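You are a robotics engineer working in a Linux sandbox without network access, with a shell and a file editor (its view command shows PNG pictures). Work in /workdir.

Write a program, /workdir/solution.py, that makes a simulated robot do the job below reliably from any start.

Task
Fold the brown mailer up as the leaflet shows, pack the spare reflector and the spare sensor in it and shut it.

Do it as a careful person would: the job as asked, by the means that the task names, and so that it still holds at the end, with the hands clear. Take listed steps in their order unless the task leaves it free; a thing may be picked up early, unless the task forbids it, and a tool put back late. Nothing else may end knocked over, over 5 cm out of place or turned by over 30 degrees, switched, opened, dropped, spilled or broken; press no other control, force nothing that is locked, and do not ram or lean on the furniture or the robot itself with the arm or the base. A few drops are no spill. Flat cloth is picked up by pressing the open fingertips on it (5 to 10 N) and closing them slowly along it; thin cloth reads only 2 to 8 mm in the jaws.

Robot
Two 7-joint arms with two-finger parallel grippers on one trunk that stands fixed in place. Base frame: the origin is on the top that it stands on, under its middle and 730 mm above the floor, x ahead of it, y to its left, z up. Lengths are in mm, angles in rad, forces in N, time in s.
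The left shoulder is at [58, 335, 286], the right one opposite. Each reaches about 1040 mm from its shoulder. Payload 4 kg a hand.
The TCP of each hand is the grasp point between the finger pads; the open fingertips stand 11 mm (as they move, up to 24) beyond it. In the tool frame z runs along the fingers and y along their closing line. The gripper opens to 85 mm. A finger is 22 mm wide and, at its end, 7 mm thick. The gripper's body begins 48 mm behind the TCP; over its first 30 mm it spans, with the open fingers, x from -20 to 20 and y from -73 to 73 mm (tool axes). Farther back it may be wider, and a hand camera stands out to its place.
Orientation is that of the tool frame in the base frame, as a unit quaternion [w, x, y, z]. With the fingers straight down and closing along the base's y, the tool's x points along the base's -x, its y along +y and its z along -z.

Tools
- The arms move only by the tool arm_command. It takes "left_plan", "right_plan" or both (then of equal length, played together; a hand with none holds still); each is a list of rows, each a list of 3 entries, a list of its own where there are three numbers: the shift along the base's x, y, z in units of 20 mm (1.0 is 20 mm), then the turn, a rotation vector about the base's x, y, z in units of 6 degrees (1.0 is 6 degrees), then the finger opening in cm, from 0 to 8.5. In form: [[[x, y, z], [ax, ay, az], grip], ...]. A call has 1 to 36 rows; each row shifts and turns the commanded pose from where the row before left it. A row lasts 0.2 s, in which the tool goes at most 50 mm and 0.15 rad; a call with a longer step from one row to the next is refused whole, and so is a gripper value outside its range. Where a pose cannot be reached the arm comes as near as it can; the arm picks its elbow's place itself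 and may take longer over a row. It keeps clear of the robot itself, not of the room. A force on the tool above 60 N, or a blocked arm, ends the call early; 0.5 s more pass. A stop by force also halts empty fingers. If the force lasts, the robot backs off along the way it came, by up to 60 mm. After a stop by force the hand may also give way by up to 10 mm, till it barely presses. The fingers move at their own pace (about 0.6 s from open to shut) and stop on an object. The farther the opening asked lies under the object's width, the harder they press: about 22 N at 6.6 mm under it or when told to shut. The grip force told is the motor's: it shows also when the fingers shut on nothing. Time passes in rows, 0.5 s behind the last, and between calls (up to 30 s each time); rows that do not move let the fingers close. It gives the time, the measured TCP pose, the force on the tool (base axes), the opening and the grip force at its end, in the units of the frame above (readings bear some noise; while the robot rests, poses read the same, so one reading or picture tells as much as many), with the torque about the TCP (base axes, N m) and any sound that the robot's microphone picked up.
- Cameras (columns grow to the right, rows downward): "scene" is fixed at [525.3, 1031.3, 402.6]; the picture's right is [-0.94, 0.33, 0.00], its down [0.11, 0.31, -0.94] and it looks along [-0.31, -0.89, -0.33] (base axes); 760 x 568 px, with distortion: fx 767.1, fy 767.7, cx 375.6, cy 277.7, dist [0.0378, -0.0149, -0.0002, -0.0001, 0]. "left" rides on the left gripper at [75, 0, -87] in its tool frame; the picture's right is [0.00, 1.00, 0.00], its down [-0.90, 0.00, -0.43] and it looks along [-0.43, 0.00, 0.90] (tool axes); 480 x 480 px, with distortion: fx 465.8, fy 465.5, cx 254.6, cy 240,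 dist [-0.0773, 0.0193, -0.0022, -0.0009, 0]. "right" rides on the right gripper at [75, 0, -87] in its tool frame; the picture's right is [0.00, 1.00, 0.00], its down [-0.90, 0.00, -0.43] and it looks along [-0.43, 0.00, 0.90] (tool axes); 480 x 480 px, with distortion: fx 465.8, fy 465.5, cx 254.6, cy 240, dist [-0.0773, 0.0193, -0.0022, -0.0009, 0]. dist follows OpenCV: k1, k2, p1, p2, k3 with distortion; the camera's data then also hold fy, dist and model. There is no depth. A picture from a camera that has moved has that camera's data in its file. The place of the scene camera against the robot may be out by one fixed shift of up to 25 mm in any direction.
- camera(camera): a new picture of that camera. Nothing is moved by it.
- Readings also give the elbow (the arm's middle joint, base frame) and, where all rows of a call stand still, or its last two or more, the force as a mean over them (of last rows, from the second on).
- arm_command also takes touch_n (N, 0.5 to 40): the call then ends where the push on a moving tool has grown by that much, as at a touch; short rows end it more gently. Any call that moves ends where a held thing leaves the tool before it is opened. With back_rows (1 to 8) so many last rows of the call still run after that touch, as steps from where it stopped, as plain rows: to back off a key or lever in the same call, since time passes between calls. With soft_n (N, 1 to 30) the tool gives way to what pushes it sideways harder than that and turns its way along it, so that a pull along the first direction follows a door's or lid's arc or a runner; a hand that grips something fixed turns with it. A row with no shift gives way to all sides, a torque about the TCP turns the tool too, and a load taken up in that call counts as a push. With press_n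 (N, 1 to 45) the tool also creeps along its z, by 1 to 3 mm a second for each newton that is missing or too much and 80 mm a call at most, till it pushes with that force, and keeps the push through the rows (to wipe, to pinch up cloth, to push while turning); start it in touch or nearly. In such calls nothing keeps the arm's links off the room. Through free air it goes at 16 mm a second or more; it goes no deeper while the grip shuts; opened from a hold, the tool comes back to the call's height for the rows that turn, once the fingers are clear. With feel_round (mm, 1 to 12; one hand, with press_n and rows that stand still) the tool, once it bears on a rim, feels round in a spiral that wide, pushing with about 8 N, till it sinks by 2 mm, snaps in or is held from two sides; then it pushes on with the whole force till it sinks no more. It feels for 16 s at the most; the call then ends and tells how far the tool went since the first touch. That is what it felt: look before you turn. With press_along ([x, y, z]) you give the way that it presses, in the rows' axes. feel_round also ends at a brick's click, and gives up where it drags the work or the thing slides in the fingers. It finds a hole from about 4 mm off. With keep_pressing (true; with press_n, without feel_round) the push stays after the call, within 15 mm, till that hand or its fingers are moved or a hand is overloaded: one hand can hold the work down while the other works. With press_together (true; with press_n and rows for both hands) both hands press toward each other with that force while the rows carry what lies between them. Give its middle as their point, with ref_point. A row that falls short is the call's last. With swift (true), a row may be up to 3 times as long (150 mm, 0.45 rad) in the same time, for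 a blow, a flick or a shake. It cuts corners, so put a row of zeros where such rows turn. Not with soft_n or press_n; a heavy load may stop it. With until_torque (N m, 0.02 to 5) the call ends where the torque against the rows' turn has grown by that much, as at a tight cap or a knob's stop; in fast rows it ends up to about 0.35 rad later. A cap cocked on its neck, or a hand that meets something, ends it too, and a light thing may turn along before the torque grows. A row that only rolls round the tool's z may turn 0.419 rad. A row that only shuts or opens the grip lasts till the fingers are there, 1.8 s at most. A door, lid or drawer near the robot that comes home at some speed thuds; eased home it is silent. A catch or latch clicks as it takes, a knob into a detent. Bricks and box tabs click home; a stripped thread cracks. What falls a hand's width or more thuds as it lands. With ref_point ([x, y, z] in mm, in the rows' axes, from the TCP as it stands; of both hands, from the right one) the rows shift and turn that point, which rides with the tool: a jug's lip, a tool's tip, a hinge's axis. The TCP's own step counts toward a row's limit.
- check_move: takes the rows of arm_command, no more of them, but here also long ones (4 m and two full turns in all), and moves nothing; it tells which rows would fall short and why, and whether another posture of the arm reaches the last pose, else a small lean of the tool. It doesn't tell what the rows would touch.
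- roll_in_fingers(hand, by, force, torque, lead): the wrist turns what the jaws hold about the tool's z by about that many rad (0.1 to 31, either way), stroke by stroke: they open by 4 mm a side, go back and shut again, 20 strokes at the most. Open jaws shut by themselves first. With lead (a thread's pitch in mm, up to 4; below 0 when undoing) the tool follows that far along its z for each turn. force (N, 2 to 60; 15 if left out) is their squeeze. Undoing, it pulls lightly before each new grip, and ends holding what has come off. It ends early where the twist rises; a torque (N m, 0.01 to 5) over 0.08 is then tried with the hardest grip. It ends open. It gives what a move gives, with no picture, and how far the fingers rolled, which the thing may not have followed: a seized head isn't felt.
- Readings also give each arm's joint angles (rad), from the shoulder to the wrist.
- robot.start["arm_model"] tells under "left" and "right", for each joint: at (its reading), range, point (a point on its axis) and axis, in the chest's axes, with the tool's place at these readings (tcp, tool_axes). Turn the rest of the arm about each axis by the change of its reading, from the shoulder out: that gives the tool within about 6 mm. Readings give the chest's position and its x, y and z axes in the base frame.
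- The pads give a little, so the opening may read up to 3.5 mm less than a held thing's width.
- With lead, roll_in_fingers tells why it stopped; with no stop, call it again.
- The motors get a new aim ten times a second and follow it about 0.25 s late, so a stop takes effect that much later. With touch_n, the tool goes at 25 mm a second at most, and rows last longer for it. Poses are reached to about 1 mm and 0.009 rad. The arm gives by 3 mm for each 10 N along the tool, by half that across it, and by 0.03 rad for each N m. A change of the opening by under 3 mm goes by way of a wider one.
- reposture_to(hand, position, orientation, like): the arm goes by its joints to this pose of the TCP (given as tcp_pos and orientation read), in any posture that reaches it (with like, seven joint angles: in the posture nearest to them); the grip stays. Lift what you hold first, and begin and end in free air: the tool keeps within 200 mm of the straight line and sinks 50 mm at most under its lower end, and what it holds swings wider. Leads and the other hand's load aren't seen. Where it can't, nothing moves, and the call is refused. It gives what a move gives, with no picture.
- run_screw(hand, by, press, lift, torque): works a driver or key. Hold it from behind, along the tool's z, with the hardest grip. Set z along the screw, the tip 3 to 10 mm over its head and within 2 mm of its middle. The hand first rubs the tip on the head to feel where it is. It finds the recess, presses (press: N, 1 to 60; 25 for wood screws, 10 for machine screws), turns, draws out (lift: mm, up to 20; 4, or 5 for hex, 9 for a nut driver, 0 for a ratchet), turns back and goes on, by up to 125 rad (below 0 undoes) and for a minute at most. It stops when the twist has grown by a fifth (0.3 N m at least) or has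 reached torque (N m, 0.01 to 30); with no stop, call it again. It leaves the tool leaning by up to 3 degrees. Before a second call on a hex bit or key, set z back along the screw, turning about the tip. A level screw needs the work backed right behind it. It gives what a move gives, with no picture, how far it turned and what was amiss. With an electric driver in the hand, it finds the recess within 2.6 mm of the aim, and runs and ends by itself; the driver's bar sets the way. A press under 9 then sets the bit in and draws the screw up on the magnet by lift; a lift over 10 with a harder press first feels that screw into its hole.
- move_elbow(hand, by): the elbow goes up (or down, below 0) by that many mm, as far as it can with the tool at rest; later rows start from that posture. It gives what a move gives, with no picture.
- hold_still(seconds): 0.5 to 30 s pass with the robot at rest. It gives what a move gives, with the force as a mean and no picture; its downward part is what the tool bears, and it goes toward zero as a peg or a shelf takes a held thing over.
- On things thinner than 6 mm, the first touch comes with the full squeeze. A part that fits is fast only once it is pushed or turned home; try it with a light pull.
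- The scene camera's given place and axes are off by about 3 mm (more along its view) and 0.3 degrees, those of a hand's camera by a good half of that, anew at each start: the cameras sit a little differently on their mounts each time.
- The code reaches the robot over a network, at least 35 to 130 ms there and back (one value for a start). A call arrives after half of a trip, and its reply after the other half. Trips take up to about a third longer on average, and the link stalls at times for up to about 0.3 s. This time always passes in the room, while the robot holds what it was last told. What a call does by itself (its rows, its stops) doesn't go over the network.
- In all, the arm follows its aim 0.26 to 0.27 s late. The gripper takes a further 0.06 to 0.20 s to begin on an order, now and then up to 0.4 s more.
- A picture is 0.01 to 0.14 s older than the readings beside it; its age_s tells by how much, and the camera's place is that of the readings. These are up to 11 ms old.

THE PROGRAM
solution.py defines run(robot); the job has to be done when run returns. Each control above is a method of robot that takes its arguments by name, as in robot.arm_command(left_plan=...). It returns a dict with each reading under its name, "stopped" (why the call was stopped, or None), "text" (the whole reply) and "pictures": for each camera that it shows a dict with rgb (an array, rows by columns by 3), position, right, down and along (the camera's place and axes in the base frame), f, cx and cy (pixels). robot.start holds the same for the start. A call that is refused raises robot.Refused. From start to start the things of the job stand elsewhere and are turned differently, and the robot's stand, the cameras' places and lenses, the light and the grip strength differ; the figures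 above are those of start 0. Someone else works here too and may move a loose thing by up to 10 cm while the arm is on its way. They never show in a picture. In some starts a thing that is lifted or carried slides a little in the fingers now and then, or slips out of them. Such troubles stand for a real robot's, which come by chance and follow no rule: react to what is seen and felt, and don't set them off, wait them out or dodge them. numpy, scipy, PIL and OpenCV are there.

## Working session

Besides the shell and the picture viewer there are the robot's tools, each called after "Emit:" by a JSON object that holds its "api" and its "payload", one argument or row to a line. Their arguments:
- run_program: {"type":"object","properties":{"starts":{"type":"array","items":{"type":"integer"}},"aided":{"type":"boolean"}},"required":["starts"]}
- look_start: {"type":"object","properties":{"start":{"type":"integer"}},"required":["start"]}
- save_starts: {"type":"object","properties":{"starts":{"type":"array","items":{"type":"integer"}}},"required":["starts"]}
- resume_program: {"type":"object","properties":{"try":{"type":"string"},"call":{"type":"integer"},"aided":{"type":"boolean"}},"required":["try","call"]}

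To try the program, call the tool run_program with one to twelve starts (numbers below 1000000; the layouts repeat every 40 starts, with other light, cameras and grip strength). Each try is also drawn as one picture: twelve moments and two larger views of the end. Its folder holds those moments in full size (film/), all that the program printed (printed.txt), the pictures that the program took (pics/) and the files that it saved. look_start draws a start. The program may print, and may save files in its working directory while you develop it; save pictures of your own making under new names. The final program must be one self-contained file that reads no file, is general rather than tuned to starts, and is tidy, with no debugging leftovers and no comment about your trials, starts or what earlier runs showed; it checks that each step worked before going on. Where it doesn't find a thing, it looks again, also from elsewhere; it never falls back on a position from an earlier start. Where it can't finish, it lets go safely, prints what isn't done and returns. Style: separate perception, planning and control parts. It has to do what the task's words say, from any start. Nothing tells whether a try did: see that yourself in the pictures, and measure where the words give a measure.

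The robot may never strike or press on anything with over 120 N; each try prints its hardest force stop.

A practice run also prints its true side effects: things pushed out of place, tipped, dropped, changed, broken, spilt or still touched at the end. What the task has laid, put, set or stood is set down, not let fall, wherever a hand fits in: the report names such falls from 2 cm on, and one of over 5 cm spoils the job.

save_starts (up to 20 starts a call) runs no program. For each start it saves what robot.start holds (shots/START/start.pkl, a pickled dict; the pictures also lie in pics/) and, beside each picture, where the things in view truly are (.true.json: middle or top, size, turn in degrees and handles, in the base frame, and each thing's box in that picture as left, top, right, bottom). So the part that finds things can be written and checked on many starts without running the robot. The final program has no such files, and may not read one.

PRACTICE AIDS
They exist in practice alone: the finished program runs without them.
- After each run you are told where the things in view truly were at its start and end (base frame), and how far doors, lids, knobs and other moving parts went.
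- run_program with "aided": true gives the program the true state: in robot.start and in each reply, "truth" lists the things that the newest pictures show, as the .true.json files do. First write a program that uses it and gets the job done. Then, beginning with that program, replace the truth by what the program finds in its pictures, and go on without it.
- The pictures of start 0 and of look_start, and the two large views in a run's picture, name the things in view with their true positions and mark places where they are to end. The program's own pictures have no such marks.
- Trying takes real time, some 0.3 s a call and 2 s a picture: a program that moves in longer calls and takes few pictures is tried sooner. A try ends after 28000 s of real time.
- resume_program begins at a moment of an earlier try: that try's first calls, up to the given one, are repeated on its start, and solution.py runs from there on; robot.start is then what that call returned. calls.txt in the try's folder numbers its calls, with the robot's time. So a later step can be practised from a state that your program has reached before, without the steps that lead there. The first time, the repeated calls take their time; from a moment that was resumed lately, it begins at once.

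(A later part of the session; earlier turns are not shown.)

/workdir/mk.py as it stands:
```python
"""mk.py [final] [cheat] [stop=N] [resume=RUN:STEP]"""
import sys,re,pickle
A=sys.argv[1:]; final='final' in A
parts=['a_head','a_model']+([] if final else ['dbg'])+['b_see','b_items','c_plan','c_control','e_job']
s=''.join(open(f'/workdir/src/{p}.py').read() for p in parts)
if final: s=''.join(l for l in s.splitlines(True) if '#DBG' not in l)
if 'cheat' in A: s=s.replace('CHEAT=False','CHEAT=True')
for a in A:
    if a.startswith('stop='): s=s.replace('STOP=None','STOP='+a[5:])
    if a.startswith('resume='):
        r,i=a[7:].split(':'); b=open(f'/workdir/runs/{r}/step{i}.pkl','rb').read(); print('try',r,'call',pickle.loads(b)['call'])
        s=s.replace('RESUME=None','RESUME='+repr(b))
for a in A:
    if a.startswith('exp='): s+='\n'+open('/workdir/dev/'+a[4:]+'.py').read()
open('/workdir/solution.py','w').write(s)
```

```bash
cd /workdir && sed -n 1,340p src/e_job.py
```

```text
# ------------------------------------------------------------------------------------------
# The job
# ------------------------------------------------------------------------------------------

SIDES = (1, -1)
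LOOKS = {"front": (150, -85, 250, 0, 16, 0), "above": (140, -120, 390, 0, 10, 0), "side": (175, -75, 190, 55, 9, 12)}
SURVEY = ((300, 240, -90), (380, 150, 0), (300, 240, 90))


def require(condition, trouble):
    if not condition:
        raise StepFailed(trouble)


def still(rows, opening=None):
    return [(None, None, opening)] * rows


class Worker:
    """What all the steps share: the arms, the eyes, and what is known of the things."""

    def __init__(self, robot):
        self.arms = Arms(robot)
        self.eyes = Eyes(self.arms)
        self.mailer = self.bench = self.held = None
        self.work = Mailer(WORK_PLACE)
        self.items = {}

    def glance(self, sides, doubts=None, shift=0):
        """Brings what is known of the mailer up to date, from where these hands are. doubts gives the folds
        that may have changed, with what is expected of them."""
        views, expected = [self.eyes.view(HAND[side]) for side in sides], self.mailer.changed(doubts or {})
        dbg_track(expected, doubts, shift, len(views), self.eyes)  #DBG
        seen = track_mailer(views, expected, doubts or (), shift)
        if mismatch(views, seen) > 0.02:
            again = track_mailer(views, expected, doubts or (), 110)
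            seen = min((seen, again), key=lambda mailer: mismatch(views, mailer))
        seen = dbg_seen(seen, mismatch(views, seen), doubts)  #DBG
        self.mailer = seen
        require(mismatch(views, seen) < 0.2, "the mailer does not look as it should")

    def look_pose(self, side, where="front"):
        """A place for looking at the mailer: over a front corner, from higher up, or from the side."""
        u, v, z, azimuth, forward, outward = LOOKS[where]
        rotation = self.mailer.tool(side * azimuth, forward, side * outward)
        return eased(HAND[side], (self.mailer.point(side * u, v, z), rotation, OPEN))

    def look(self, sides, doubts=None, shift=0, where="front"):
        self.arms.travel({HAND[side]: self.look_pose(side, where) for side in sides})
        self.glance(sides, doubts, shift)

    def follow(self, hand, path, speed=45, **options):
        require(self.arms.follow(hand, path, speed, **options), f"the {hand} hand was stopped ({self.arms.trouble()})")

    def both(self, path_of, speed=45, **options):
        done = self.arms.move({HAND[side]: path_of(side) for side in SIDES}, speed, **options)
        require(done, f"the hands were stopped ({self.arms.trouble()})")

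    def pin(self, hand, place, frame, force=28):
        """Presses the blank on the bench with the open fingers."""
        point, rotation = self.mailer.point(*place), self.mailer.tool(*frame)
        self.arms.travel({hand: tips_on(point + 8 * UP, rotation, OPEN)})
        self.follow(hand, [tips_on(point - 11 * UP, rotation, OPEN)], 5)
        pressure = self.arms.force(hand)[2]
        require(pressure > 12, "the pinning hand does not bear on the blank")
        if pressure < force - 4:
            self.follow(hand, [tips_on(point - min(22, 1 + 10 * force / pressure) * UP, rotation, OPEN)], 4)

    def require_pinch(self, hand, what, thickness=CARD):
        require(abs(self.arms.opening(hand) - thickness) < 2 + thickness / 6, f"the {hand} hand missed the {what}")

    def let_go(self, hand, opening=40):
        pose = with_grip(self.arms.here(hand), opening)
        self.arms.follow(hand, [pose] * 3 + [shifted(drawn_back(pose, 45), 15 * UP)])

    def hands_off(self):
        """Sets down what is carried, lets go and lifts both hands clear."""
        if self.held:
            hand, self.held = self.held.hand, None
            self.arms.feel(hand, -self.arms.here(hand)[0][2] * UP, 4)
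            self.let_go(hand, min(OPEN, self.arms.opening(hand) + 12))
        for hand in HANDS:
            if 1.5 < self.arms.opening(hand) < 14:
                self.let_go(hand, 30)
            position, rotation, _ = self.arms.here(hand)
            if position[2] < 200:
                self.arms.follow(hand, [(vec(*position[:2], 200), rotation, None)], 25)

    def attempt(self, step, arguments, folds, tries=4):
        """Does a step. After a failure it takes the hands off, looks at these folds and begins the step anew."""
        for number in range(tries):
            try:
                if number:
                    self.hands_off()
                if number and folds:
                    self.look(SIDES, {name: self.mailer[name] for name in folds}, 40, "above")
                return step(*arguments)
            except (StepFailed, self.arms.robot.Refused) as trouble:
                print(f"{step.__name__.replace('_', ' ')}: {trouble}")
                dbg("FAILED", step.__name__, trouble)  #DBG
        raise DeadEnd(f"{tries} attempts failed")


class Surveyor(Worker):
    """Finds the things."""

    def views_from(self, places, height=400):
        """A view from each hand at its (x, y, azimuth)."""
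        self.arms.travel({hand: eased(hand, (vec(x, y, height), tool(azimuth), OPEN))
                          for hand, (x, y, azimuth) in places.items()})
        return [self.eyes.view(hand) for hand in places]

    def overview(self):
        return [view for x, y, azimuth in SURVEY
                for view in self.views_from({HAND[side]: (x, side * y, side * azimuth) for side in SIDES})]

    def survey(self):
        self.arms.draw_in()
        views = self.overview()
        mailer, share = search_blank(views)
        require(share > 0.4, "the flat mailer is not to be seen")
        self.mailer = self.eyes.calibrate(views, mailer)
        dbg_seen(self.mailer, mismatch(views, self.mailer), None); dbg(self.eyes.mounts, self.eyes.gains)  #DBG
        require(mismatch(views, self.mailer) < 0.1, "the views of the flat mailer do not agree")
        self.bench = bench_map(views, self.mailer)
        for name in Item.SIZES:
            self.find(name, views)

    def find(self, name, views=()):
        """Finds an item: in these views, else from above its last place, else all over the bench."""
        item, sure = search_item(views, name, self.bench)
        guess = item or self.items.get(name)
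        if sure < 0.5 and guess:
            side = 1 if guess.centre[1] > 0 else -1
            self.stand_by(HAND[-side])
            for ahead, azimuth in ((80, 0), (20, -side * 50)):
                x, y = max(guess.centre[0] + ahead, 310), guess.centre[1] - side * 50
                closer = self.views_from({HAND[side]: (x, y, azimuth)}, 330)
                item, sure = max((item, sure), search_item(closer, name, self.bench), key=lambda found: found[1])
                if sure >= 0.5:
                    break
        if item is None:
            wide = self.views_from({HAND[side]: (330, side * 320, -side * 35) for side in SIDES})
            item, sure = search_item(wide + self.overview(), name, self.bench)
        require(item, f"the {name} is not to be seen")
        dbg_item(item, sure)  #DBG
        self.items[name] = item

    def stand_by(self, hand):
        place = vec(350, SIDE[hand] * 320, 300)
        if np.linalg.norm(self.arms.here(hand)[0] - place) > 30:
            self.arms.travel({hand: (place, tool(0), None)})


class Packer(Surveyor):
    """Moves the two items."""

    def obstacles(self, name):
        return obstacle_balls(self.mailer, [item for other, item in self.items.items() if other != name])

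    def plan_packing(self, item, mailer, side):
        """A hold by the near hand in which the item can go straight into the mailer, and the way there."""
        obstacles = obstacle_balls(mailer)
        for grasp in plan_grasps(item, obstacles, self.bench, range(10, 37, 4)):
            if grasp.skew == grasp.offset == grasp.aside == 0 and SIDE[grasp.hand] * (item.centre[1] - mailer["y"]) > 0:
                way = way_to_slot(grasp, mailer, side)
                if way_is_free(grasp.hand, way, obstacles):
                    yield grasp, way

    def plan_parking(self, item, stations):
        """A hold in which the item can go to a free spot beside the work place, and the way there."""
        ground = self.bench & (BENCH.fill([other.outline(25) for other in self.items.values() if other.name != item.name]) == 0)
        ground = ground | (BENCH.fill([item.outline(25)]) > 0)
        free = cv2.distanceTransform(ground.astype(np.uint8), cv2.DIST_L2, 5) * BENCH.cell
        free, obstacles = np.minimum(free, work_area(stations)), self.obstacles(item.name)
        spots = {hand: plan_spots(item, free, self.work, SIDE[hand])[:40] for hand in HANDS}
        for grasp in plan_grasps(item, obstacles, self.bench, range(-18, 55, 6))[:80]:
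            for spot in spots[grasp.hand]:
                way = way_to_spot(grasp, spot)
                if way_is_free(grasp.hand, way, obstacles):
                    yield grasp, way
                    break

    def approach(self, name, plans):
        """Brings a hand over the item by the first plan that the robot can carry out, and looks closely."""
        item = self.items[name]
        for grasp, way in islice(plans(item), 40):
            self.stand_by(HAND[-SIDE[grasp.hand]])
            if self.arms.reaches({grasp.hand: self.arms.route(grasp.hand, grasp.hover(), 220) + [grasp.pick()] + way}):
                break
            dbg("  no:", grasp.hand, grasp.half_turn, grasp.lean, grasp.skew, grasp.offset, grasp.aside, grasp.pick()[0])  #DBG
        else:
            raise StepFailed(f"no hand can take the {name}")
        dbg("grasp", name, grasp.hand, grasp.half_turn, grasp.lean, grasp.skew, grasp.offset, grasp.aside, way[-1][0])  #DBG
        self.arms.travel({grasp.hand: grasp.hover()}, 220)
        if self.arms.elbow_sticks_out(grasp.hand, way[-1]):
            self.arms.go_home(grasp.hand)
            self.arms.travel({grasp.hand: grasp.hover()}, 220)
        view = self.eyes.view(grasp.hand)
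        sharpness, seen = fit_outline(view, item, 22, item.yaw + np.arange(-12, 13))
        coloured, _ = judge_item(view, seen)
        dbg_item(seen, sharpness, coloured)  #DBG
        if sharpness < (0.35 if np.linalg.norm(seen.centre - item.centre) < 6 else 0.5) or coloured < 0.1:
            self.arms.follow(grasp.hand, [drawn_back(grasp.hover(), 90)] * 4)
            self.find(name, [view, self.eyes.view(grasp.hand)])
            return None
        self.items[name] = grasp.item = seen
        return grasp, way

    def transfer(self, name, plans):
        """Picks the item up, carries it along the planned way and sets it down."""
        for _ in range(3):
            ready = self.approach(name, plans)
            if ready:
                break
        require(ready, f"the {name} is not where it was seen")
        grasp, way = ready
        hand, width = grasp.hand, grasp.item.width
        self.follow(hand, [grasp.hover(), drawn_back(grasp.pick(), 36)], 20)
        require(self.arms.feel(hand, 36 * grasp.pick()[1][:, 2], 6) > 33, f"the fingers touched something above the {name}")
        self.follow(hand, still(5, width - 8))
        if abs(self.arms.opening(hand) - width) > 4:
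            self.let_go(hand, width + 26)
            raise StepFailed(f"the fingers missed the {name}")
        self.held = grasp
        lifted = shifted(self.arms.here(hand), 35 * UP)
        arrived = self.arms.follow(hand, [lifted] + way[1:] + still(2), 30, spin=6, carrying=True)
        drop = way[-1][0][2] - grasp.pick()[0][2]
        left = drop - self.arms.feel(hand, -(drop + 3) * UP, 3, 4) if arrived else drop
        if self.arms.opening(hand) < width - 5:
            self.held = None
            self.items[name] = Item(name, self.arms.pose(hand)[0], grasp.item.yaw)
            raise StepFailed(f"the {name} slipped out of the fingers")
        require(left < 12, f"the hand with the {name} was stopped ({self.arms.trouble()})")
        self.held = None
        pose = with_grip(self.arms.here(hand), width + 10)
        self.follow(hand, [pose] * 4 + [shifted(drawn_back(pose, 25), 10 * UP), shifted(drawn_back(pose, 70), 50 * UP)]
                    + still(3), 30)
        azimuth = tool_angles(pose[1])[0]
        self.items[name] = Item(name, pose[0] + 15 * pose[1][:, 2] - grasp.offset * heading(azimuth), azimuth)
        view = self.eyes.view(hand)
        sharpness, seen = fit_outline(view, self.items[name], 20, self.items[name].yaw + np.arange(-10, 11))
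        dbg_item(seen, sharpness, *judge_item(view, seen))  #DBG
        require(sharpness > 0.45 and judge_item(view, seen)[0] > 0.1, f"the {name} is not where it was set down")
        self.items[name] = seen

    def with_search(self, name, step):
        """Does step; if it fails, the item is looked for before the next attempt."""
        try:
            step()
        except StepFailed:
            self.hands_off()
            self.find(name)
            raise

    def clear_away(self, name):
        """Moves the item aside if it lies where the mailer is to be folded."""
        item, stations = self.items[name], [self.mailer, self.work]
        if room_for(item, work_area(stations)) < 10 or abs(item.centre[1] - self.work["y"]) < 255:
            self.with_search(name, lambda: self.transfer(name, lambda item: self.plan_parking(item, stations)))

    def is_packed(self, name):
        corners = (self.items[name].outline() - self.mailer.origin) @ self.mailer.frame
        return abs(corners[:, 0]).max() < 92 and abs(corners[:, 1] - 6).max() < 61

    def pack(self, name):
        others = [self.items[other] for other in self.items if other != name and self.is_packed(other)]
        offset = (others[0] if others else self.items[name]).centre - self.mailer.origin
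        side = np.sign(offset @ self.mailer.u) * (-1 if others else 1)

        def step():
            if not any(self.plan_packing(self.items[name], self.mailer, side)):
                self.transfer(name, lambda item: self.plan_parking(item, [self.mailer]))
            self.transfer(name, lambda item: self.plan_packing(item, self.mailer, side))
            require(self.is_packed(name), f"the {name} does not lie well inside")

        if not self.is_packed(name):
            self.with_search(name, step)


class Folder(Surveyor):
    """Folds the blank up into an open box."""

    def raise_edge(self, hand, rotation, crease, length, bite=13):
        """Lifts a flat panel by its edge: first a little by friction, then from below to nearly upright."""
        def at(distance, z):
            return crease.beside(rotation, distance + 7, z)

        self.arms.travel({hand: at(length + 7, 5)}, 130)
        self.follow(hand, [at(length + beyond, -3) for beyond in (7, 7, 3 - bite)], 4)
        self.follow(hand, [at(length * cos(angle) - depth, length * sin(angle) - 3)
                           for angle, depth in ((7, bite), (15, bite), (30, min(bite, 11)), (42, min(bite, 11)))], 4)
        self.follow(hand, [at(length + 3, 22), at(length + 16, 14), at(length + 16, 2)], 12)
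        stations = ((10, 8, 12), (20, 8, 12), (32, 8, 14), (45, 6, 17), (57, 3, 20), (68, 0, 20), (80, 0, 20))
        self.follow(hand, [crease.prop(rotation, angle, length, *rest) for angle, *rest in stations], 12)

    def ease_back(self, hand, rotation, crease, length):
        self.follow(hand, [crease.prop(rotation, angle, length + 3) for angle in (68, 55, 40, 20)], 12)

    def at_work_place(self):
        return np.linalg.norm(self.mailer.origin - self.work.origin) < 15 and abs(wrap(self.mailer["yaw"] - 90)) < 5

    def fetch_blank(self):
        """Raises the front wall and carries the blank by it to the work place. Returns the side of the hand."""
        for hand in HANDS:
            self.arms.go_home(hand)
        self.both(lambda side: [shifted(self.arms.here(HAND[side]), -150 * UP)])
        for side, u, lifting, azimuth, place, frame in plan_handles(self.mailer, self.work)[:25]:
            hand, pin = HAND[side], tips_on(self.mailer.point(*place), self.mailer.tool(*frame), OPEN)
            goals = {hand: self.look_pose(side), HAND[-side]: shifted(pin, 150 * UP)}
            paths = self.arms.routes(goals)
            paths[HAND[-side]] += [pin]
            paths[hand] += still(1) + front_lift(self.mailer, u, lifting)[1][2::7]
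            if self.arms.reaches(paths):
                break
        else:
            raise StepFailed("the hands cannot get at the front wall")
        dbg("handle", side, u, lifting, azimuth, place, frame)  #DBG
        self.arms.travel(goals)
        self.pin(HAND[-side], place, frame, 42)
        expected = self.mailer
        self.glance([side])
        require(np.linalg.norm(self.mailer.point(*place) - expected.point(*place)) < 20, "the blank has been moved")
        if self.mailer["front"] < 31:
            short, long = front_lift(self.mailer, u, lifting)
            self.arms.travel({hand: short[0]}, 130)
            self.follow(hand, short[1:], 4)
            self.follow(hand, long, 8)
            self.ease_back(hand, long[0][1], front_crease(self.mailer, u), 63)
            self.look([side], {"front": 36}, 8)
            require(self.mailer["front"] > 30, "the front wall did not rise")
        path = front_pinch(self.mailer, u, azimuth)
        self.arms.travel({hand: path[0]})
        self.follow(hand, path[1:] + still(3), 8)
        self.require_pinch(hand, "front wall")
        self.arms.travel({HAND[-side]: (self.work.point(-side * 120, 40, 160), self.work.tool(180), None)})
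        self.arms.follow(hand, [carried(path[-1], self.mailer, self.work)] + still(2), 9, spin=1.8)
        self.mailer = self.mailer.changed(WORK_PLACE)
        self.require_pinch(hand, "front wall")
```

```bash
cd /workdir && sed -n 340,640p src/e_job.py
```

```text
        self.require_pinch(hand, "front wall")
        return side

    def fold_front_wall(self):
        """Brings the blank to the work place and creases the front wall so far that it stays upright."""
        side = 1 if self.at_work_place() and self.mailer["front"] > 28 else self.fetch_blank()
        hand = HAND[side]
        self.pin(HAND[-side], (-side * 15, 50, CARD), (side * 180, -10))
        pose = with_grip(self.arms.here(hand), 60)
        self.follow(hand, [pose] * 3 + [shifted(drawn_back(pose, 35), -15 * self.mailer.v)])
        upright, leaning = self.mailer.tool(-side * 90), self.mailer.tool(-side * 90, 20, side * 5)
        self.look([side], {"front": 36}, 15)
        require(self.at_work_place() and self.mailer["front"] > 25, "the blank has not come to the work place")
        crease = front_crease(self.mailer, side * 35)
        self.arms.travel({hand: crease.prop(upright, 25, 72)})
        self.follow(hand, [crease.prop(upright, angle, 63) for angle in (40, 55, 68, 80)]
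                    + crease.sweep(upright, (95, 110), 48) + crease.sweep(leaning, (125, 140), 52), 8)
        flat = crease.push(leaning, 175, 52)
        self.arms.follow(hand, [crease.push(leaning, 160, 52), flat, shifted(flat, -5.4 * UP)] + still(1), 3)
        self.follow(hand, crease.sweep(leaning, (165, 150, 135, 120, 100, 85), 52)
                    + [tips_on(self.mailer.point(side * 35, -100, 52), leaning)], 8)
        self.look(SIDES, {"front": 86, **{("front ear", side): -39 for side in SIDES}})
        require(self.mailer["front"] > 72, "the front wall does not stay up")

    def crease_side(self, side):
        """Turns both ears of a side in, and starts the crease of its inner wall."""
        hand, outward = HAND[side], side * self.mailer.u
        front_ear, back_ear, inner = ("front ear", side), ("back ear", side), ("inner", side)
        self.pin(HAND[-side], (-side * 68, 56, CARD), (-side * 80,))
        self.look([side])
        mailer = self.mailer
        if mailer[front_ear] < 70:
            crease, rotation = Crease(mailer.point(side * 104.5, -66.5, 32), outward, mailer.v), mailer.tool(0, 10)
            self.arms.travel({hand: crease.push(rotation, -65, 45)})
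            self.follow(hand, crease.sweep(rotation, [*range(-40, 161, 20), 175], 45), 10)
            self.follow(hand, crease.sweep(rotation, (160, 140, 120, 100, 80, 65), 45), 10)
        if mailer[back_ear] < 70:
            crease, rotation = Crease(mailer.point(side * 104.5, 98, CARD / 2), outward), mailer.tool(0, 25)
            self.raise_edge(hand, rotation, crease, 62.5, bite=10)
            self.follow(hand, crease.sweep(rotation, (95, 110, 125, 140, 155, 166, 175), 46), 8)
            self.follow(hand, crease.sweep(rotation, (160, 140, 120, 100, 85), 46) + [crease.beside(rotation, 36, 46)], 10)
        if mailer[inner] < 22:
            crease, rotation = Crease(mailer.point(side * 176, 15, CARD / 2), outward), mailer.tool(0, 12)
            self.raise_edge(hand, rotation, crease, 63)
            self.ease_back(hand, rotation, crease, 63)
        self.look(SIDES, {"front": 80, front_ear: 87, back_ear: 89, inner: 31})
        require(min(self.mailer[front_ear], self.mailer[back_ear]) > 70, "an ear does not stay turned in")
        require(self.mailer[inner] > 22, "the inner wall did not rise")

    @staticmethod
    def ear_pose(mailer, side, angle, hold, lean, sink=0.0, opening=0):
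        """The fingers on a back ear, hold = (along the back wall, along the ear), with the wall at angle."""
        crease = Crease(mailer.point(side * 104.5, 66.5, CARD / 2), mailer.v)
        point = crease.at(angle, hold[0]) + hold[1] * crease.along(angle + 90) - sink * UP
        return point, mailer.tool(0, lean), opening

    def pinch_ears(self, sides, angle, hold, lean):
        poses = {HAND[side]: self.ear_pose(self.mailer, side, angle, hold, lean, opening=45) for side in sides}
        self.arms.travel({hand: drawn_back(pose, 45) for hand, pose in poses.items()}, 120)
        require(self.arms.move({hand: [pose] + still(4, 0) for hand, pose in poses.items()}, 15), "an ear is in the way")
        for hand in poses:
            self.require_pinch(hand, "back ear")

    def raise_back_wall(self, side):
        """Raises the back wall by its ears, in strokes between which the hands take a new grip in turn. The blank
        slides forward meanwhile so that the lid clears the mast. The hand of the other side goes on holding."""
        def slid(angle):
            ahead = SLIDE * np.interp(angle, (16, 24, 32, 40, 48), (1, 0.95, 0.65, 0.3, 0))
            return self.mailer.changed({**WORK_PLACE, "x": self.work["x"] + ahead, "back": angle})

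        for hand in HANDS:
            self.arms.go_home(hand)
        for stroke in range(7):
            start = self.mailer["back"]
            end = 90 if start > 48 else start + 31
            hold, lean = (14 + 0.45 * start, 50 - start / 12), start if start < 20 else -3
            self.pinch_ears([side] if stroke else SIDES, start, hold, lean)
            if stroke:
                self.let_go(HAND[-side])
                self.pinch_ears([-side], start, hold, lean)
            self.both(lambda k: [self.ear_pose(slid(angle), k, angle, hold, lean + angle - start, (angle - start) / 15)
                                 for angle in np.linspace(start, end, 7)], 10)
            self.let_go(HAND[side])
            self.mailer = slid(end)
            self.look([side], {"back": end - 2}, 12)
            if self.mailer["back"] > 83:
                return
        raise StepFailed("the back wall is not upright")

    def right_front_wall(self, side):
        """Pushes the front wall just past upright, so that its ears lie below the wall tops."""
        crease, rotation = front_crease(self.mailer, side * 55), self.mailer.tool(0, 17)
        self.arms.travel({HAND[side]: crease.push(rotation, 62, 50)})
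        self.follow(HAND[side], crease.sweep(rotation, (80, 90, 95, 95, 95, 85, 70, 60), 50), 6)

    def bend_wall_over(self, hand, wall):
        """Raises the outer panel, creases the strip on its top and leads the inner panel over the ears."""
        self.arms.travel({hand: wall.under_edge(0, 25, 8)})
        self.follow(hand, [wall.under_edge(*folds) for folds in ((0, 35), (2, 50), (10, 60), (18, 68))]
                    + [wall.on_inner_panel(outer, 10, 62, 36) for outer in (30, 45, 60, 75, 90)], 8)
        self.follow(hand, [wall.on_inner_panel(*state) for state in ((75, 7, 52, 36), (60, 4, 40, 36), (52, 2, 36, 34))], 8)
        self.follow(hand, [wall.on_inner_panel(*state) for state in ((58, 3, 40, 20), (66, 4, 44, 8), (80, 4, 44, 7))], 6)
        over_strip = ((109, 79), (106, 76), (103, 72), (101, 68), (99, 64), (98, 61), (100, 58), (103, 57))
        self.follow(hand, [wall.at(*place) for place in over_strip] + still(2), 2)
        self.follow(hand, [wall.at(103, 70), wall.at(125, 80), wall.at(160, 80)] + still(2, 50), 8)
        over_ears = ((42, 42, 30), (60, 50, 40), (75, 58, 46), (90, 66, 52))
        self.follow(hand, [wall.on_inner_panel(*folds, 35, 50) for folds in over_ears], 8)

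    def seat_wall(self, hand, wall):
        """Closes the fingers low on the rolled wall so that its tabs find their slots, and presses them home.
        Tells whether they clicked."""
        clicks = self.arms.clicks
        for width, z in ((44, 28), (40, 16), (40, 6), (30, 6), (22, 7), (15, 8)):
            self.follow(hand, [wall.astride(z, width)], 4)
        self.follow(hand, [wall.at(104.5, 8, width=9)] * 3, 3)
        self.follow(hand, [wall.at(105, 7, tilt=3, width=9), wall.at(105.5, 7, tilt=6, width=9)] + still(2), 3)
        self.follow(hand, [wall.at(104.5, 7, width=9)] + still(3, 24), 3)
        self.follow(hand, [wall.on_top(10, 78, 24)] + still(3, 0), 20)
        for v in (10, -30, 35):
            self.follow(hand, [wall.on_top(v, 78), wall.on_top(v, 68)], 20)
            self.follow(hand, [wall.on_top(v, 58)] * 3, 2)
            if self.arms.clicks > clicks:
                self.follow(hand, [wall.on_top(v, 51)] * 2, 2)
            self.follow(hand, [wall.on_top(v, 78)])
            if self.arms.clicks >= clicks + 2:
                break
        return self.arms.clicks > clicks

    def roll_wall(self, side):
        wall = SideWall(self.mailer, side)
        self.bend_wall_over(HAND[side], wall)
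        if not self.seat_wall(HAND[side], wall):
            raise DeadEnd("the side wall did not click home")
        self.mailer = self.mailer.changed({(panel, side): 90 for panel in ("outer", "top", "inner")})

    def hold_wall(self, side, v):
        """Holds the box by a finished side wall."""
        pose = with_grip(tips_on(self.mailer.point(side * 104.5, v, 20), self.mailer.tool(0, 15), 9), 40)
        self.arms.travel({HAND[side]: shifted(pose, 60 * UP)})
        self.follow(HAND[side], [pose] + still(4, 0) + [with_grip(shifted(pose, -2.5 * UP), 0)], 20)
        self.require_pinch(HAND[side], "side wall", 9.5)

    def release_wall(self, side):
        pose = with_grip(self.arms.here(HAND[side]), 35)
        self.follow(HAND[side], [pose] * 3 + [shifted(pose, 100 * UP)])

    def close_first_side(self):
        self.raise_back_wall(1)
        self.right_front_wall(1)
        self.roll_wall(1)

    def close_second_side(self):
        self.hold_wall(1, 25)
        if self.arms.opening("right") < 14:
            self.let_go("right")
        self.mailer = self.mailer.changed({"back": 85, "front": 87})
        self.look([-1], shift=10)
        self.roll_wall(-1)
        self.release_wall(1)
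        self.look(SIDES, {("outer", side): 90 for side in SIDES})
        require(min(self.mailer["outer", side] for side in SIDES) > 72, "a side wall has sprung open")
        self.mailer = self.mailer.changed({("outer", side): 90 for side in SIDES})


class Closer(Folder):
    """Shuts the lid. Its angles count from upright toward the front."""

    def lid_crease(self, u=0.0, v=66.5):
        return Crease(self.mailer.point(u, v, 64.5), UP, -self.mailer.v)

    def crease_tuck(self, side):
        """Bends the tuck flap over while the other hand holds the box."""
        self.hold_wall(-side, -20)
        hand, lid = HAND[side], self.lid_crease(side * 55)
        root = self.mailer.outlines()["lid"][1:3].mean(0) - lid.point
        rest = np.degrees(np.arctan2(-root @ self.mailer.v, root[2]))

        def on_flap(angle, flap, radius, opening=0):
            return tips_at(lid.at(angle, 130) + radius * lid.along(flap), self.mailer.tool(side * 90, flap), opening)

        flap = rest + max(self.mailer["tuck"], 4)
        grip = on_flap(rest, flap, 28, 60)
        self.arms.travel({hand: drawn_back(grip, 55)}, 330)
        self.follow(hand, [grip] + [on_flap(rest, flap, 28)] * 4, 20)
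        self.require_pinch(hand, "tuck flap")
        bend = ((-8, 15), (-14, 35), (-22, 55), (-28, 70), (-32, 80), (-32, 80))
        self.follow(hand, [on_flap(*angles, 28) for angles in bend if angles[1] > flap], 10, spin=5.7)
        self.require_pinch(hand, "tuck flap")
        self.follow(hand, [on_flap(*angles, 28) for angles in ((-10, 68), (14, 68), (6, 60))]
                    + [on_flap(6, 60, 28, 40)] * 3 + [on_flap(6, 60, 85, 40)], 15, spin=5.7)
        self.arms.travel({hand: (self.mailer.point(side * 230, -80, 300), self.mailer.tool(side * 60), None)})
        self.release_wall(-side)
        self.look(SIDES, {"lid": 2, "tuck": 53}, where="above")
        require(self.mailer["tuck"] > 28, "the tuck flap does not stay bent")

    def wing_pose(self, side, angle, fold, opening=0):
        """The fingers on a wing that is folded in by fold, with the lid at angle."""
        lid = self.lid_crease(side * 96.5)
        wing = side * self.mailer.u * cos(fold) + lid.along(angle + 90) * sin(fold)
        rotation = tool_frame(-lid.along(angle) * cos(20) - wing * sin(20), wing)
        return tips_at(lid.at(angle, 80) + 42 * wing, rotation, opening)

    def enter_wings(self):
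        """Turns both wings in and lowers the lid till they stand between the side walls."""
        self.arms.travel({HAND[side]: drawn_back(self.wing_pose(side, 5, 0, 70), 45) for side in SIDES})
        self.both(lambda side: [self.wing_pose(side, 5, 0, 70)] + [self.wing_pose(side, 5, 0)] * 4, 20)
        for hand in HANDS:
            self.require_pinch(hand, "wing")
        self.both(lambda side: [self.wing_pose(side, 4, fold) for fold in (20, 40, 60, 80, 95, 95)], 12, spin=6.9)
        self.both(lambda side: [self.wing_pose(side, *angles) for angles in ((12, 95), (22, 95), (32, 95))], 8)
        self.both(lambda side: [self.wing_pose(side, angle, 93) for angle in (42, 50, 50)], 8)

    def leave_wing(self, side):
        pose = self.wing_pose(side, 50, 90, 22)
        self.follow(HAND[side], [pose] * 4 + [drawn_back(pose, 42)], 25)
        self.follow(HAND[side], [(self.mailer.point(side * 130, -120, 135), self.mailer.tool(0, 55), 22),
                                 (self.mailer.point(side * 190, -125, 165), self.mailer.tool(0, 45), 0)])

    def shut_lid(self, side=1):
        """One finger takes the lid over and brings it down while the other steers the tuck flap in."""
        self.enter_wings()
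        mailer, steering, pressing = self.mailer, HAND[side], HAND[-side]
        lid, behind, ahead = self.lid_crease(v=69), mailer.tool(180, -10), mailer.tool(0, 22)

        def on_lid(angle, depth=1.5):
            return shifted(lid.push(behind, angle, 24), depth * lid.along(angle + 90))

        def on_flap(angle, fold, radius):
            return Crease(lid.at(angle, 130), UP, -mailer.v).push(ahead, angle + fold, radius)

        self.leave_wing(-side)
        self.follow(pressing, [(mailer.point(-side * 190, -60, 230), mailer.tool(0), 0)])
        self.arms.travel({pressing: on_lid(50, -12)}, 230)
        self.follow(pressing, [on_lid(50, -3), on_lid(52), on_lid(52)], 5)
        self.leave_wing(side)
        self.follow(steering, [(mailer.point(side * 120, -110, 220), ahead, 0), on_flap(52, 30, 45)])
        for state in ((53, 60, 44), (53, 80, 40), (53, 100, 36), (54, 112, 34)):
            self.follow(steering, [on_flap(*state)] * 2, 6)
        for angle, fold, radius in ((60, 111, 32), (65, 109, 32), (70, 107, 30), (75, 105, 24), (79, 102, 17)):
            self.both(lambda k: [on_flap(angle, fold, radius) if k == side else on_lid(angle + 1)] * 2, 5)
        self.follow(steering, [shifted(self.arms.here(steering), 10 * UP - 25 * mailer.v), (mailer.point(0, -90, 150), ahead, 0)])
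        self.follow(pressing, [on_lid(angle) for angle in (84, 88, 92, 92)], 3)
        self.follow(steering, [tips_on(mailer.point(0, -45, z), mailer.tool(0, 10)) for z in (100, 75)])
        self.follow(steering, [tips_on(mailer.point(0, -45, 58), mailer.tool(0, 10))] * 3, 3)
        self.both(lambda k: [shifted(self.arms.here(HAND[k]), 100 * UP + k * aside * mailer.u) for aside in (0, 130)])
        self.mailer = mailer.changed({"back": 87, "tuck": 85, **{("wing", k): 89 for k in SIDES}})
        self.look(SIDES, {"lid": 95}, 10, "side")
        require(self.mailer["back"] + self.mailer["lid"] > 173, "the lid does not stay shut")


class Job(Packer, Closer):
    """All the steps in their order."""

    def steps(self):
        """What each step is called, the step, its arguments, and the folds that a failed attempt leaves in doubt."""
        def sided(side, *panels):
            return [(panel, side) for panel in panels]

        yield "finding the mailer and the spare parts", self.survey, (), []
        for name in self.items:
            yield "making room", self.clear_away, (name,), ["front"]
        yield "the front wall", self.fold_front_wall, (), ["front", *sided(1, "front ear"), *sided(-1, "front ear")]
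        for side in SIDES:
            yield "the ears", self.crease_side, (side,), sided(side, "front ear", "back ear", "inner")
        yield "the back wall and the first side wall", self.close_first_side, (), ["back", *sided(1, "outer", "top", "inner")]
        yield "the second side wall", self.close_second_side, (), sided(-1, "outer", "top", "inner")
        for name in self.items:
            yield f"packing the {name}", self.pack, (name,), ["lid"]
        yield "the tuck flap", self.prepare_lid, (), ["lid", "tuck"]
        yield "shutting the lid", self.shut_lid, (), ["lid", "tuck", *sided(1, "wing"), *sided(-1, "wing")]

    def prepare_lid(self):
        self.look(SIDES, {"lid": 0}, where="above")
        self.crease_tuck(1)


def run(robot):
    job = Job(robot)
    dbg_count = -1  #DBG
    for what, *step in job.steps():
        dbg_count += 1  #DBG
        if dbg_step(job, dbg_count, what): continue  #DBG
        try:
            job.attempt(*step)
        except DeadEnd as trouble:
            print(f"Not done: {what} ({trouble}), and all that comes after it.")
            break
    else:
        print("Done: the mailer is folded, packed and shut.")
    if STOP: return  #DBG
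    job.hands_off()
```

```bash
cd /workdir && python3 mk.py && python3 -c "import ast;ast.parse(open('solution.py').read())" && cat dev/roll_stats.py && cat dev/dry.py && cat dev/fake.py && cat dev/lay.py
```

```text
import re,sys,glob
for r in sorted(sum((glob.glob(f'runs/{n}_start*') for n in sys.argv[1:]),[])):
    st={}; out=[]; k=None; first=None; seen=None
    for l in open(r+'/log.txt'):
        if l.startswith('SEEN'):
            m=re.search(r'mis=\S+ ([-\d.]+),([-\d.]+),([-\d.]+)',l); seen=tuple(map(float,m.groups()))
        if not l.startswith('#'): continue
        for a,b in re.findall(r'(\w+)=(-?\d+)',l.split('|')[1]): st[a]=int(b)
        m=re.match(r'#\d+ roll_wall:(\d+) (\w) (\S+)( e\S+)?( F\S+)?',l)
        if not m: k=None if 'go_home' not in l else k; continue
        n=int(m[1])
        if first is None: first=n
        s='r' if m[2]=='l' else 'l'; d=n-first
        f=lambda:f"{st.get(s+'O',0)}/{st.get(s+'T',0)}/{st.get(s+'I',0)}"
        if d==0: out.append(f"\n   {m[2]} F{st['F']} B{st['B']} dy={seen[1]-st.get('y',0):+.0f} I0={st.get(s+'I')}")
        if d==4: out.append(f"{f()} y{m[3].split(',')[1]},{m[3].split(',')[2]} ->")
        if d==5: out.append(f"{f()} {m[3]}{m[4] or ''}{m[5] or ''} fe{st.get(s+'fe')} be{st.get(s+'be')} F{st['F']} B{st['B']}")
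    print(r[5:],' '.join(out[:6]).replace('\n',' |'))
"""dry run of solution.py without perception: reach, joint limits, hand-hand distance"""
import sys; sys.path.insert(0,'/workdir/dev')
from fake import Fake
from lay import truth
from data import true_values
import numpy as np
for n in map(int,sys.argv[1:]):
    G={}; exec(compile(open('/workdir/solution.py').read(),'sol','exec'),G); T=truth(n); print('start',n)
    f=Fake(n,(280,0,90)); f.check_move=lambda **k:dict(text='ok'); f.truth=f.start['truth']=[]
    def survey(s):
        s.overview(); s.mailer=G['Mailer'](true_values(T)); P=G['BENCH'].points; s.bench=(P[...,0]<(640 if n in(3,9) else 350))&(P[...,0]>-60)
        s.items={k:G['Item'](k,T['spare '+k]['centre'],T['spare '+k]['yaw']) for k in G['Item'].SIZES if 'spare '+k in T}
    def glance(s,sides,doubts=None,shift=0): s.mailer=s.mailer.changed(doubts or {})
    G['Surveyor'].survey=survey; G['Worker'].glance=glance; G['Eyes'].view=lambda s,h:None
    G['fit_outline']=lambda v,it,*a:(1,it); G['judge_item']=lambda *a:(1,1)
    def req(c,t):
        if not c and not any(w in t for w in('missed','bear','click')): print('   req',t)
    G['require']=req
    op=G['Arms'].opening; G['Arms'].opening=lambda s,h:op(s,h)+(8 if op(s,h) in(43,33) else 0)
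    ac=f.arm_command
    def arm(**k):
        import io,contextlib
        o=io.StringIO()
        with contextlib.redirect_stdout(o): r=ac(**k)
        for h in('left_plan','right_plan'):
            for row in k.get(h,[]): assert np.linalg.norm(row[0])<=2.5 and np.linalg.norm(row[1])*6<=8.59 and 0<=row[2]<=8.5,row
        f.rows+=len(k.get('left_plan') or k.get('right_plan'))+3
        if o.getvalue():
            fr=sys._getframe(1)
            while fr.f_code.co_name in("move","follow","both","travel","look","go","feel"): fr=fr.f_back
            print(fr.f_code.co_name,fr.f_lineno,o.getvalue().strip())
        return r
    f.arm_command=arm; f.rows=0
    G['run'](f); print('calls',f.n,'time',f.rows*.2)
"""dry run: python dev/fake.py prog.py [start]  -> reach, joint limits, hand-hand distance"""
import sys,pickle,json; sys.path.insert(0,'/workdir/dev')
from model import *
import model
class Fake:
    class Refused(Exception): pass
    def __init__(s,n,box):
        s.start=pickle.load(open(f'/workdir/shots/{n}/start.pkl','rb')); s.start['left_elbow']=s.start['right_elbow']=[60,0,600]; s.st=dict(s.start); s.n=0
        s.q={h:A(s.start[h+'_joint angles']) for h in('left','right')}
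        s.p={h:(A(s.start[h+'_tcp_pos']),q2R(s.start[h+'_orientation']),85) for h in s.q}
        s.truth=[dict(name='brown mailer',centre=[box[0],box[1],2],yaw=box[2],tilt=0)]+[dict(name='brown mailer '+k,now=90) for k in SH]; s.start['truth']=s.truth
    def camera(s,camera): s.n+=1; return dict(truth=s.truth,pictures={camera:None},stopped=None,text='')
    def reposture_to(s,hand,position,orientation,like):
        s.p[hand]=(A(position,float),q2R(orientation),s.p[hand][2]); s.q[hand]=A(like); s.st.update({hand+'_tcp_pos':position,hand+'_orientation':orientation,hand+'_joint angles':like}); return dict(s.st)
    def hold_still(s,**k): return s.st
    def arm_command(s,**k):
        s.n+=1; P={h:k[h+'_plan'] for h in s.q if h+'_plan' in k}; bad={}; hh=1e9
        for i in range(len(next(iter(P.values())))):
            for h,rows in P.items():
                d,t,g=rows[i]; p,R,_=s.p[h]; p=p+A(d)*20; R=rv(rad(A(t)*6))@R; s.p[h]=(p,R,g*10)
                s.q[h],e=ik(h,p,R,s.q[h]); w=wrist(h,p,R)
                if e>1: bad[h+' ik']=max(bad.get(h+' ik',0),round(e))
                if w<252: bad[h+' wrist']=min(bad.get(h+' wrist',999),round(w))
                if abs(s.q[h][6])>2.85: bad[h+' j7']=round(s.q[h][6],2)
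                if abs(s.q[h][5])>1.95: bad[h+' j6']=round(s.q[h][5],2)
            if np.linalg.norm(s.p['left'][0]-s.p['right'][0])<300 and i%2==0: hh=min(hh,handhand(s.p['left'],s.p['right']))
        if hh<35: bad['hh']=round(hh)
        if bad: print('   !!',s.n,bad,{h:s.p[h][0] for h in P})
        for h,(p,R,g) in s.p.items(): s.st.update({h+'_tcp_pos':list(p),h+'_orientation':R2q(R),h+'_opening':g,h+'_joint angles':list(s.q[h]),h+'_contact_force':[0,0,30],h+'_elbow':[60,0,600]})
        s.st.update(stopped=None,text='',truth=s.truth); return dict(s.st)
if __name__=='__main__':
    G={}; exec(open(sys.argv[1]).read(),G); pr=print
    G['print']=lambda *a,**k:None
    f=Fake(int(sys.argv[2]) if len(sys.argv)>2 else 14,(280,0,90)); G['run'](f); print('calls',f.n)
import json,numpy as np
def truth(i):
    d=json.load(open(f'/workdir/shots/{i}/pics/000_scene.true.json'))
    d=d if isinstance(d,list) else d['things']
    return {t['name']:t for t in d}
```

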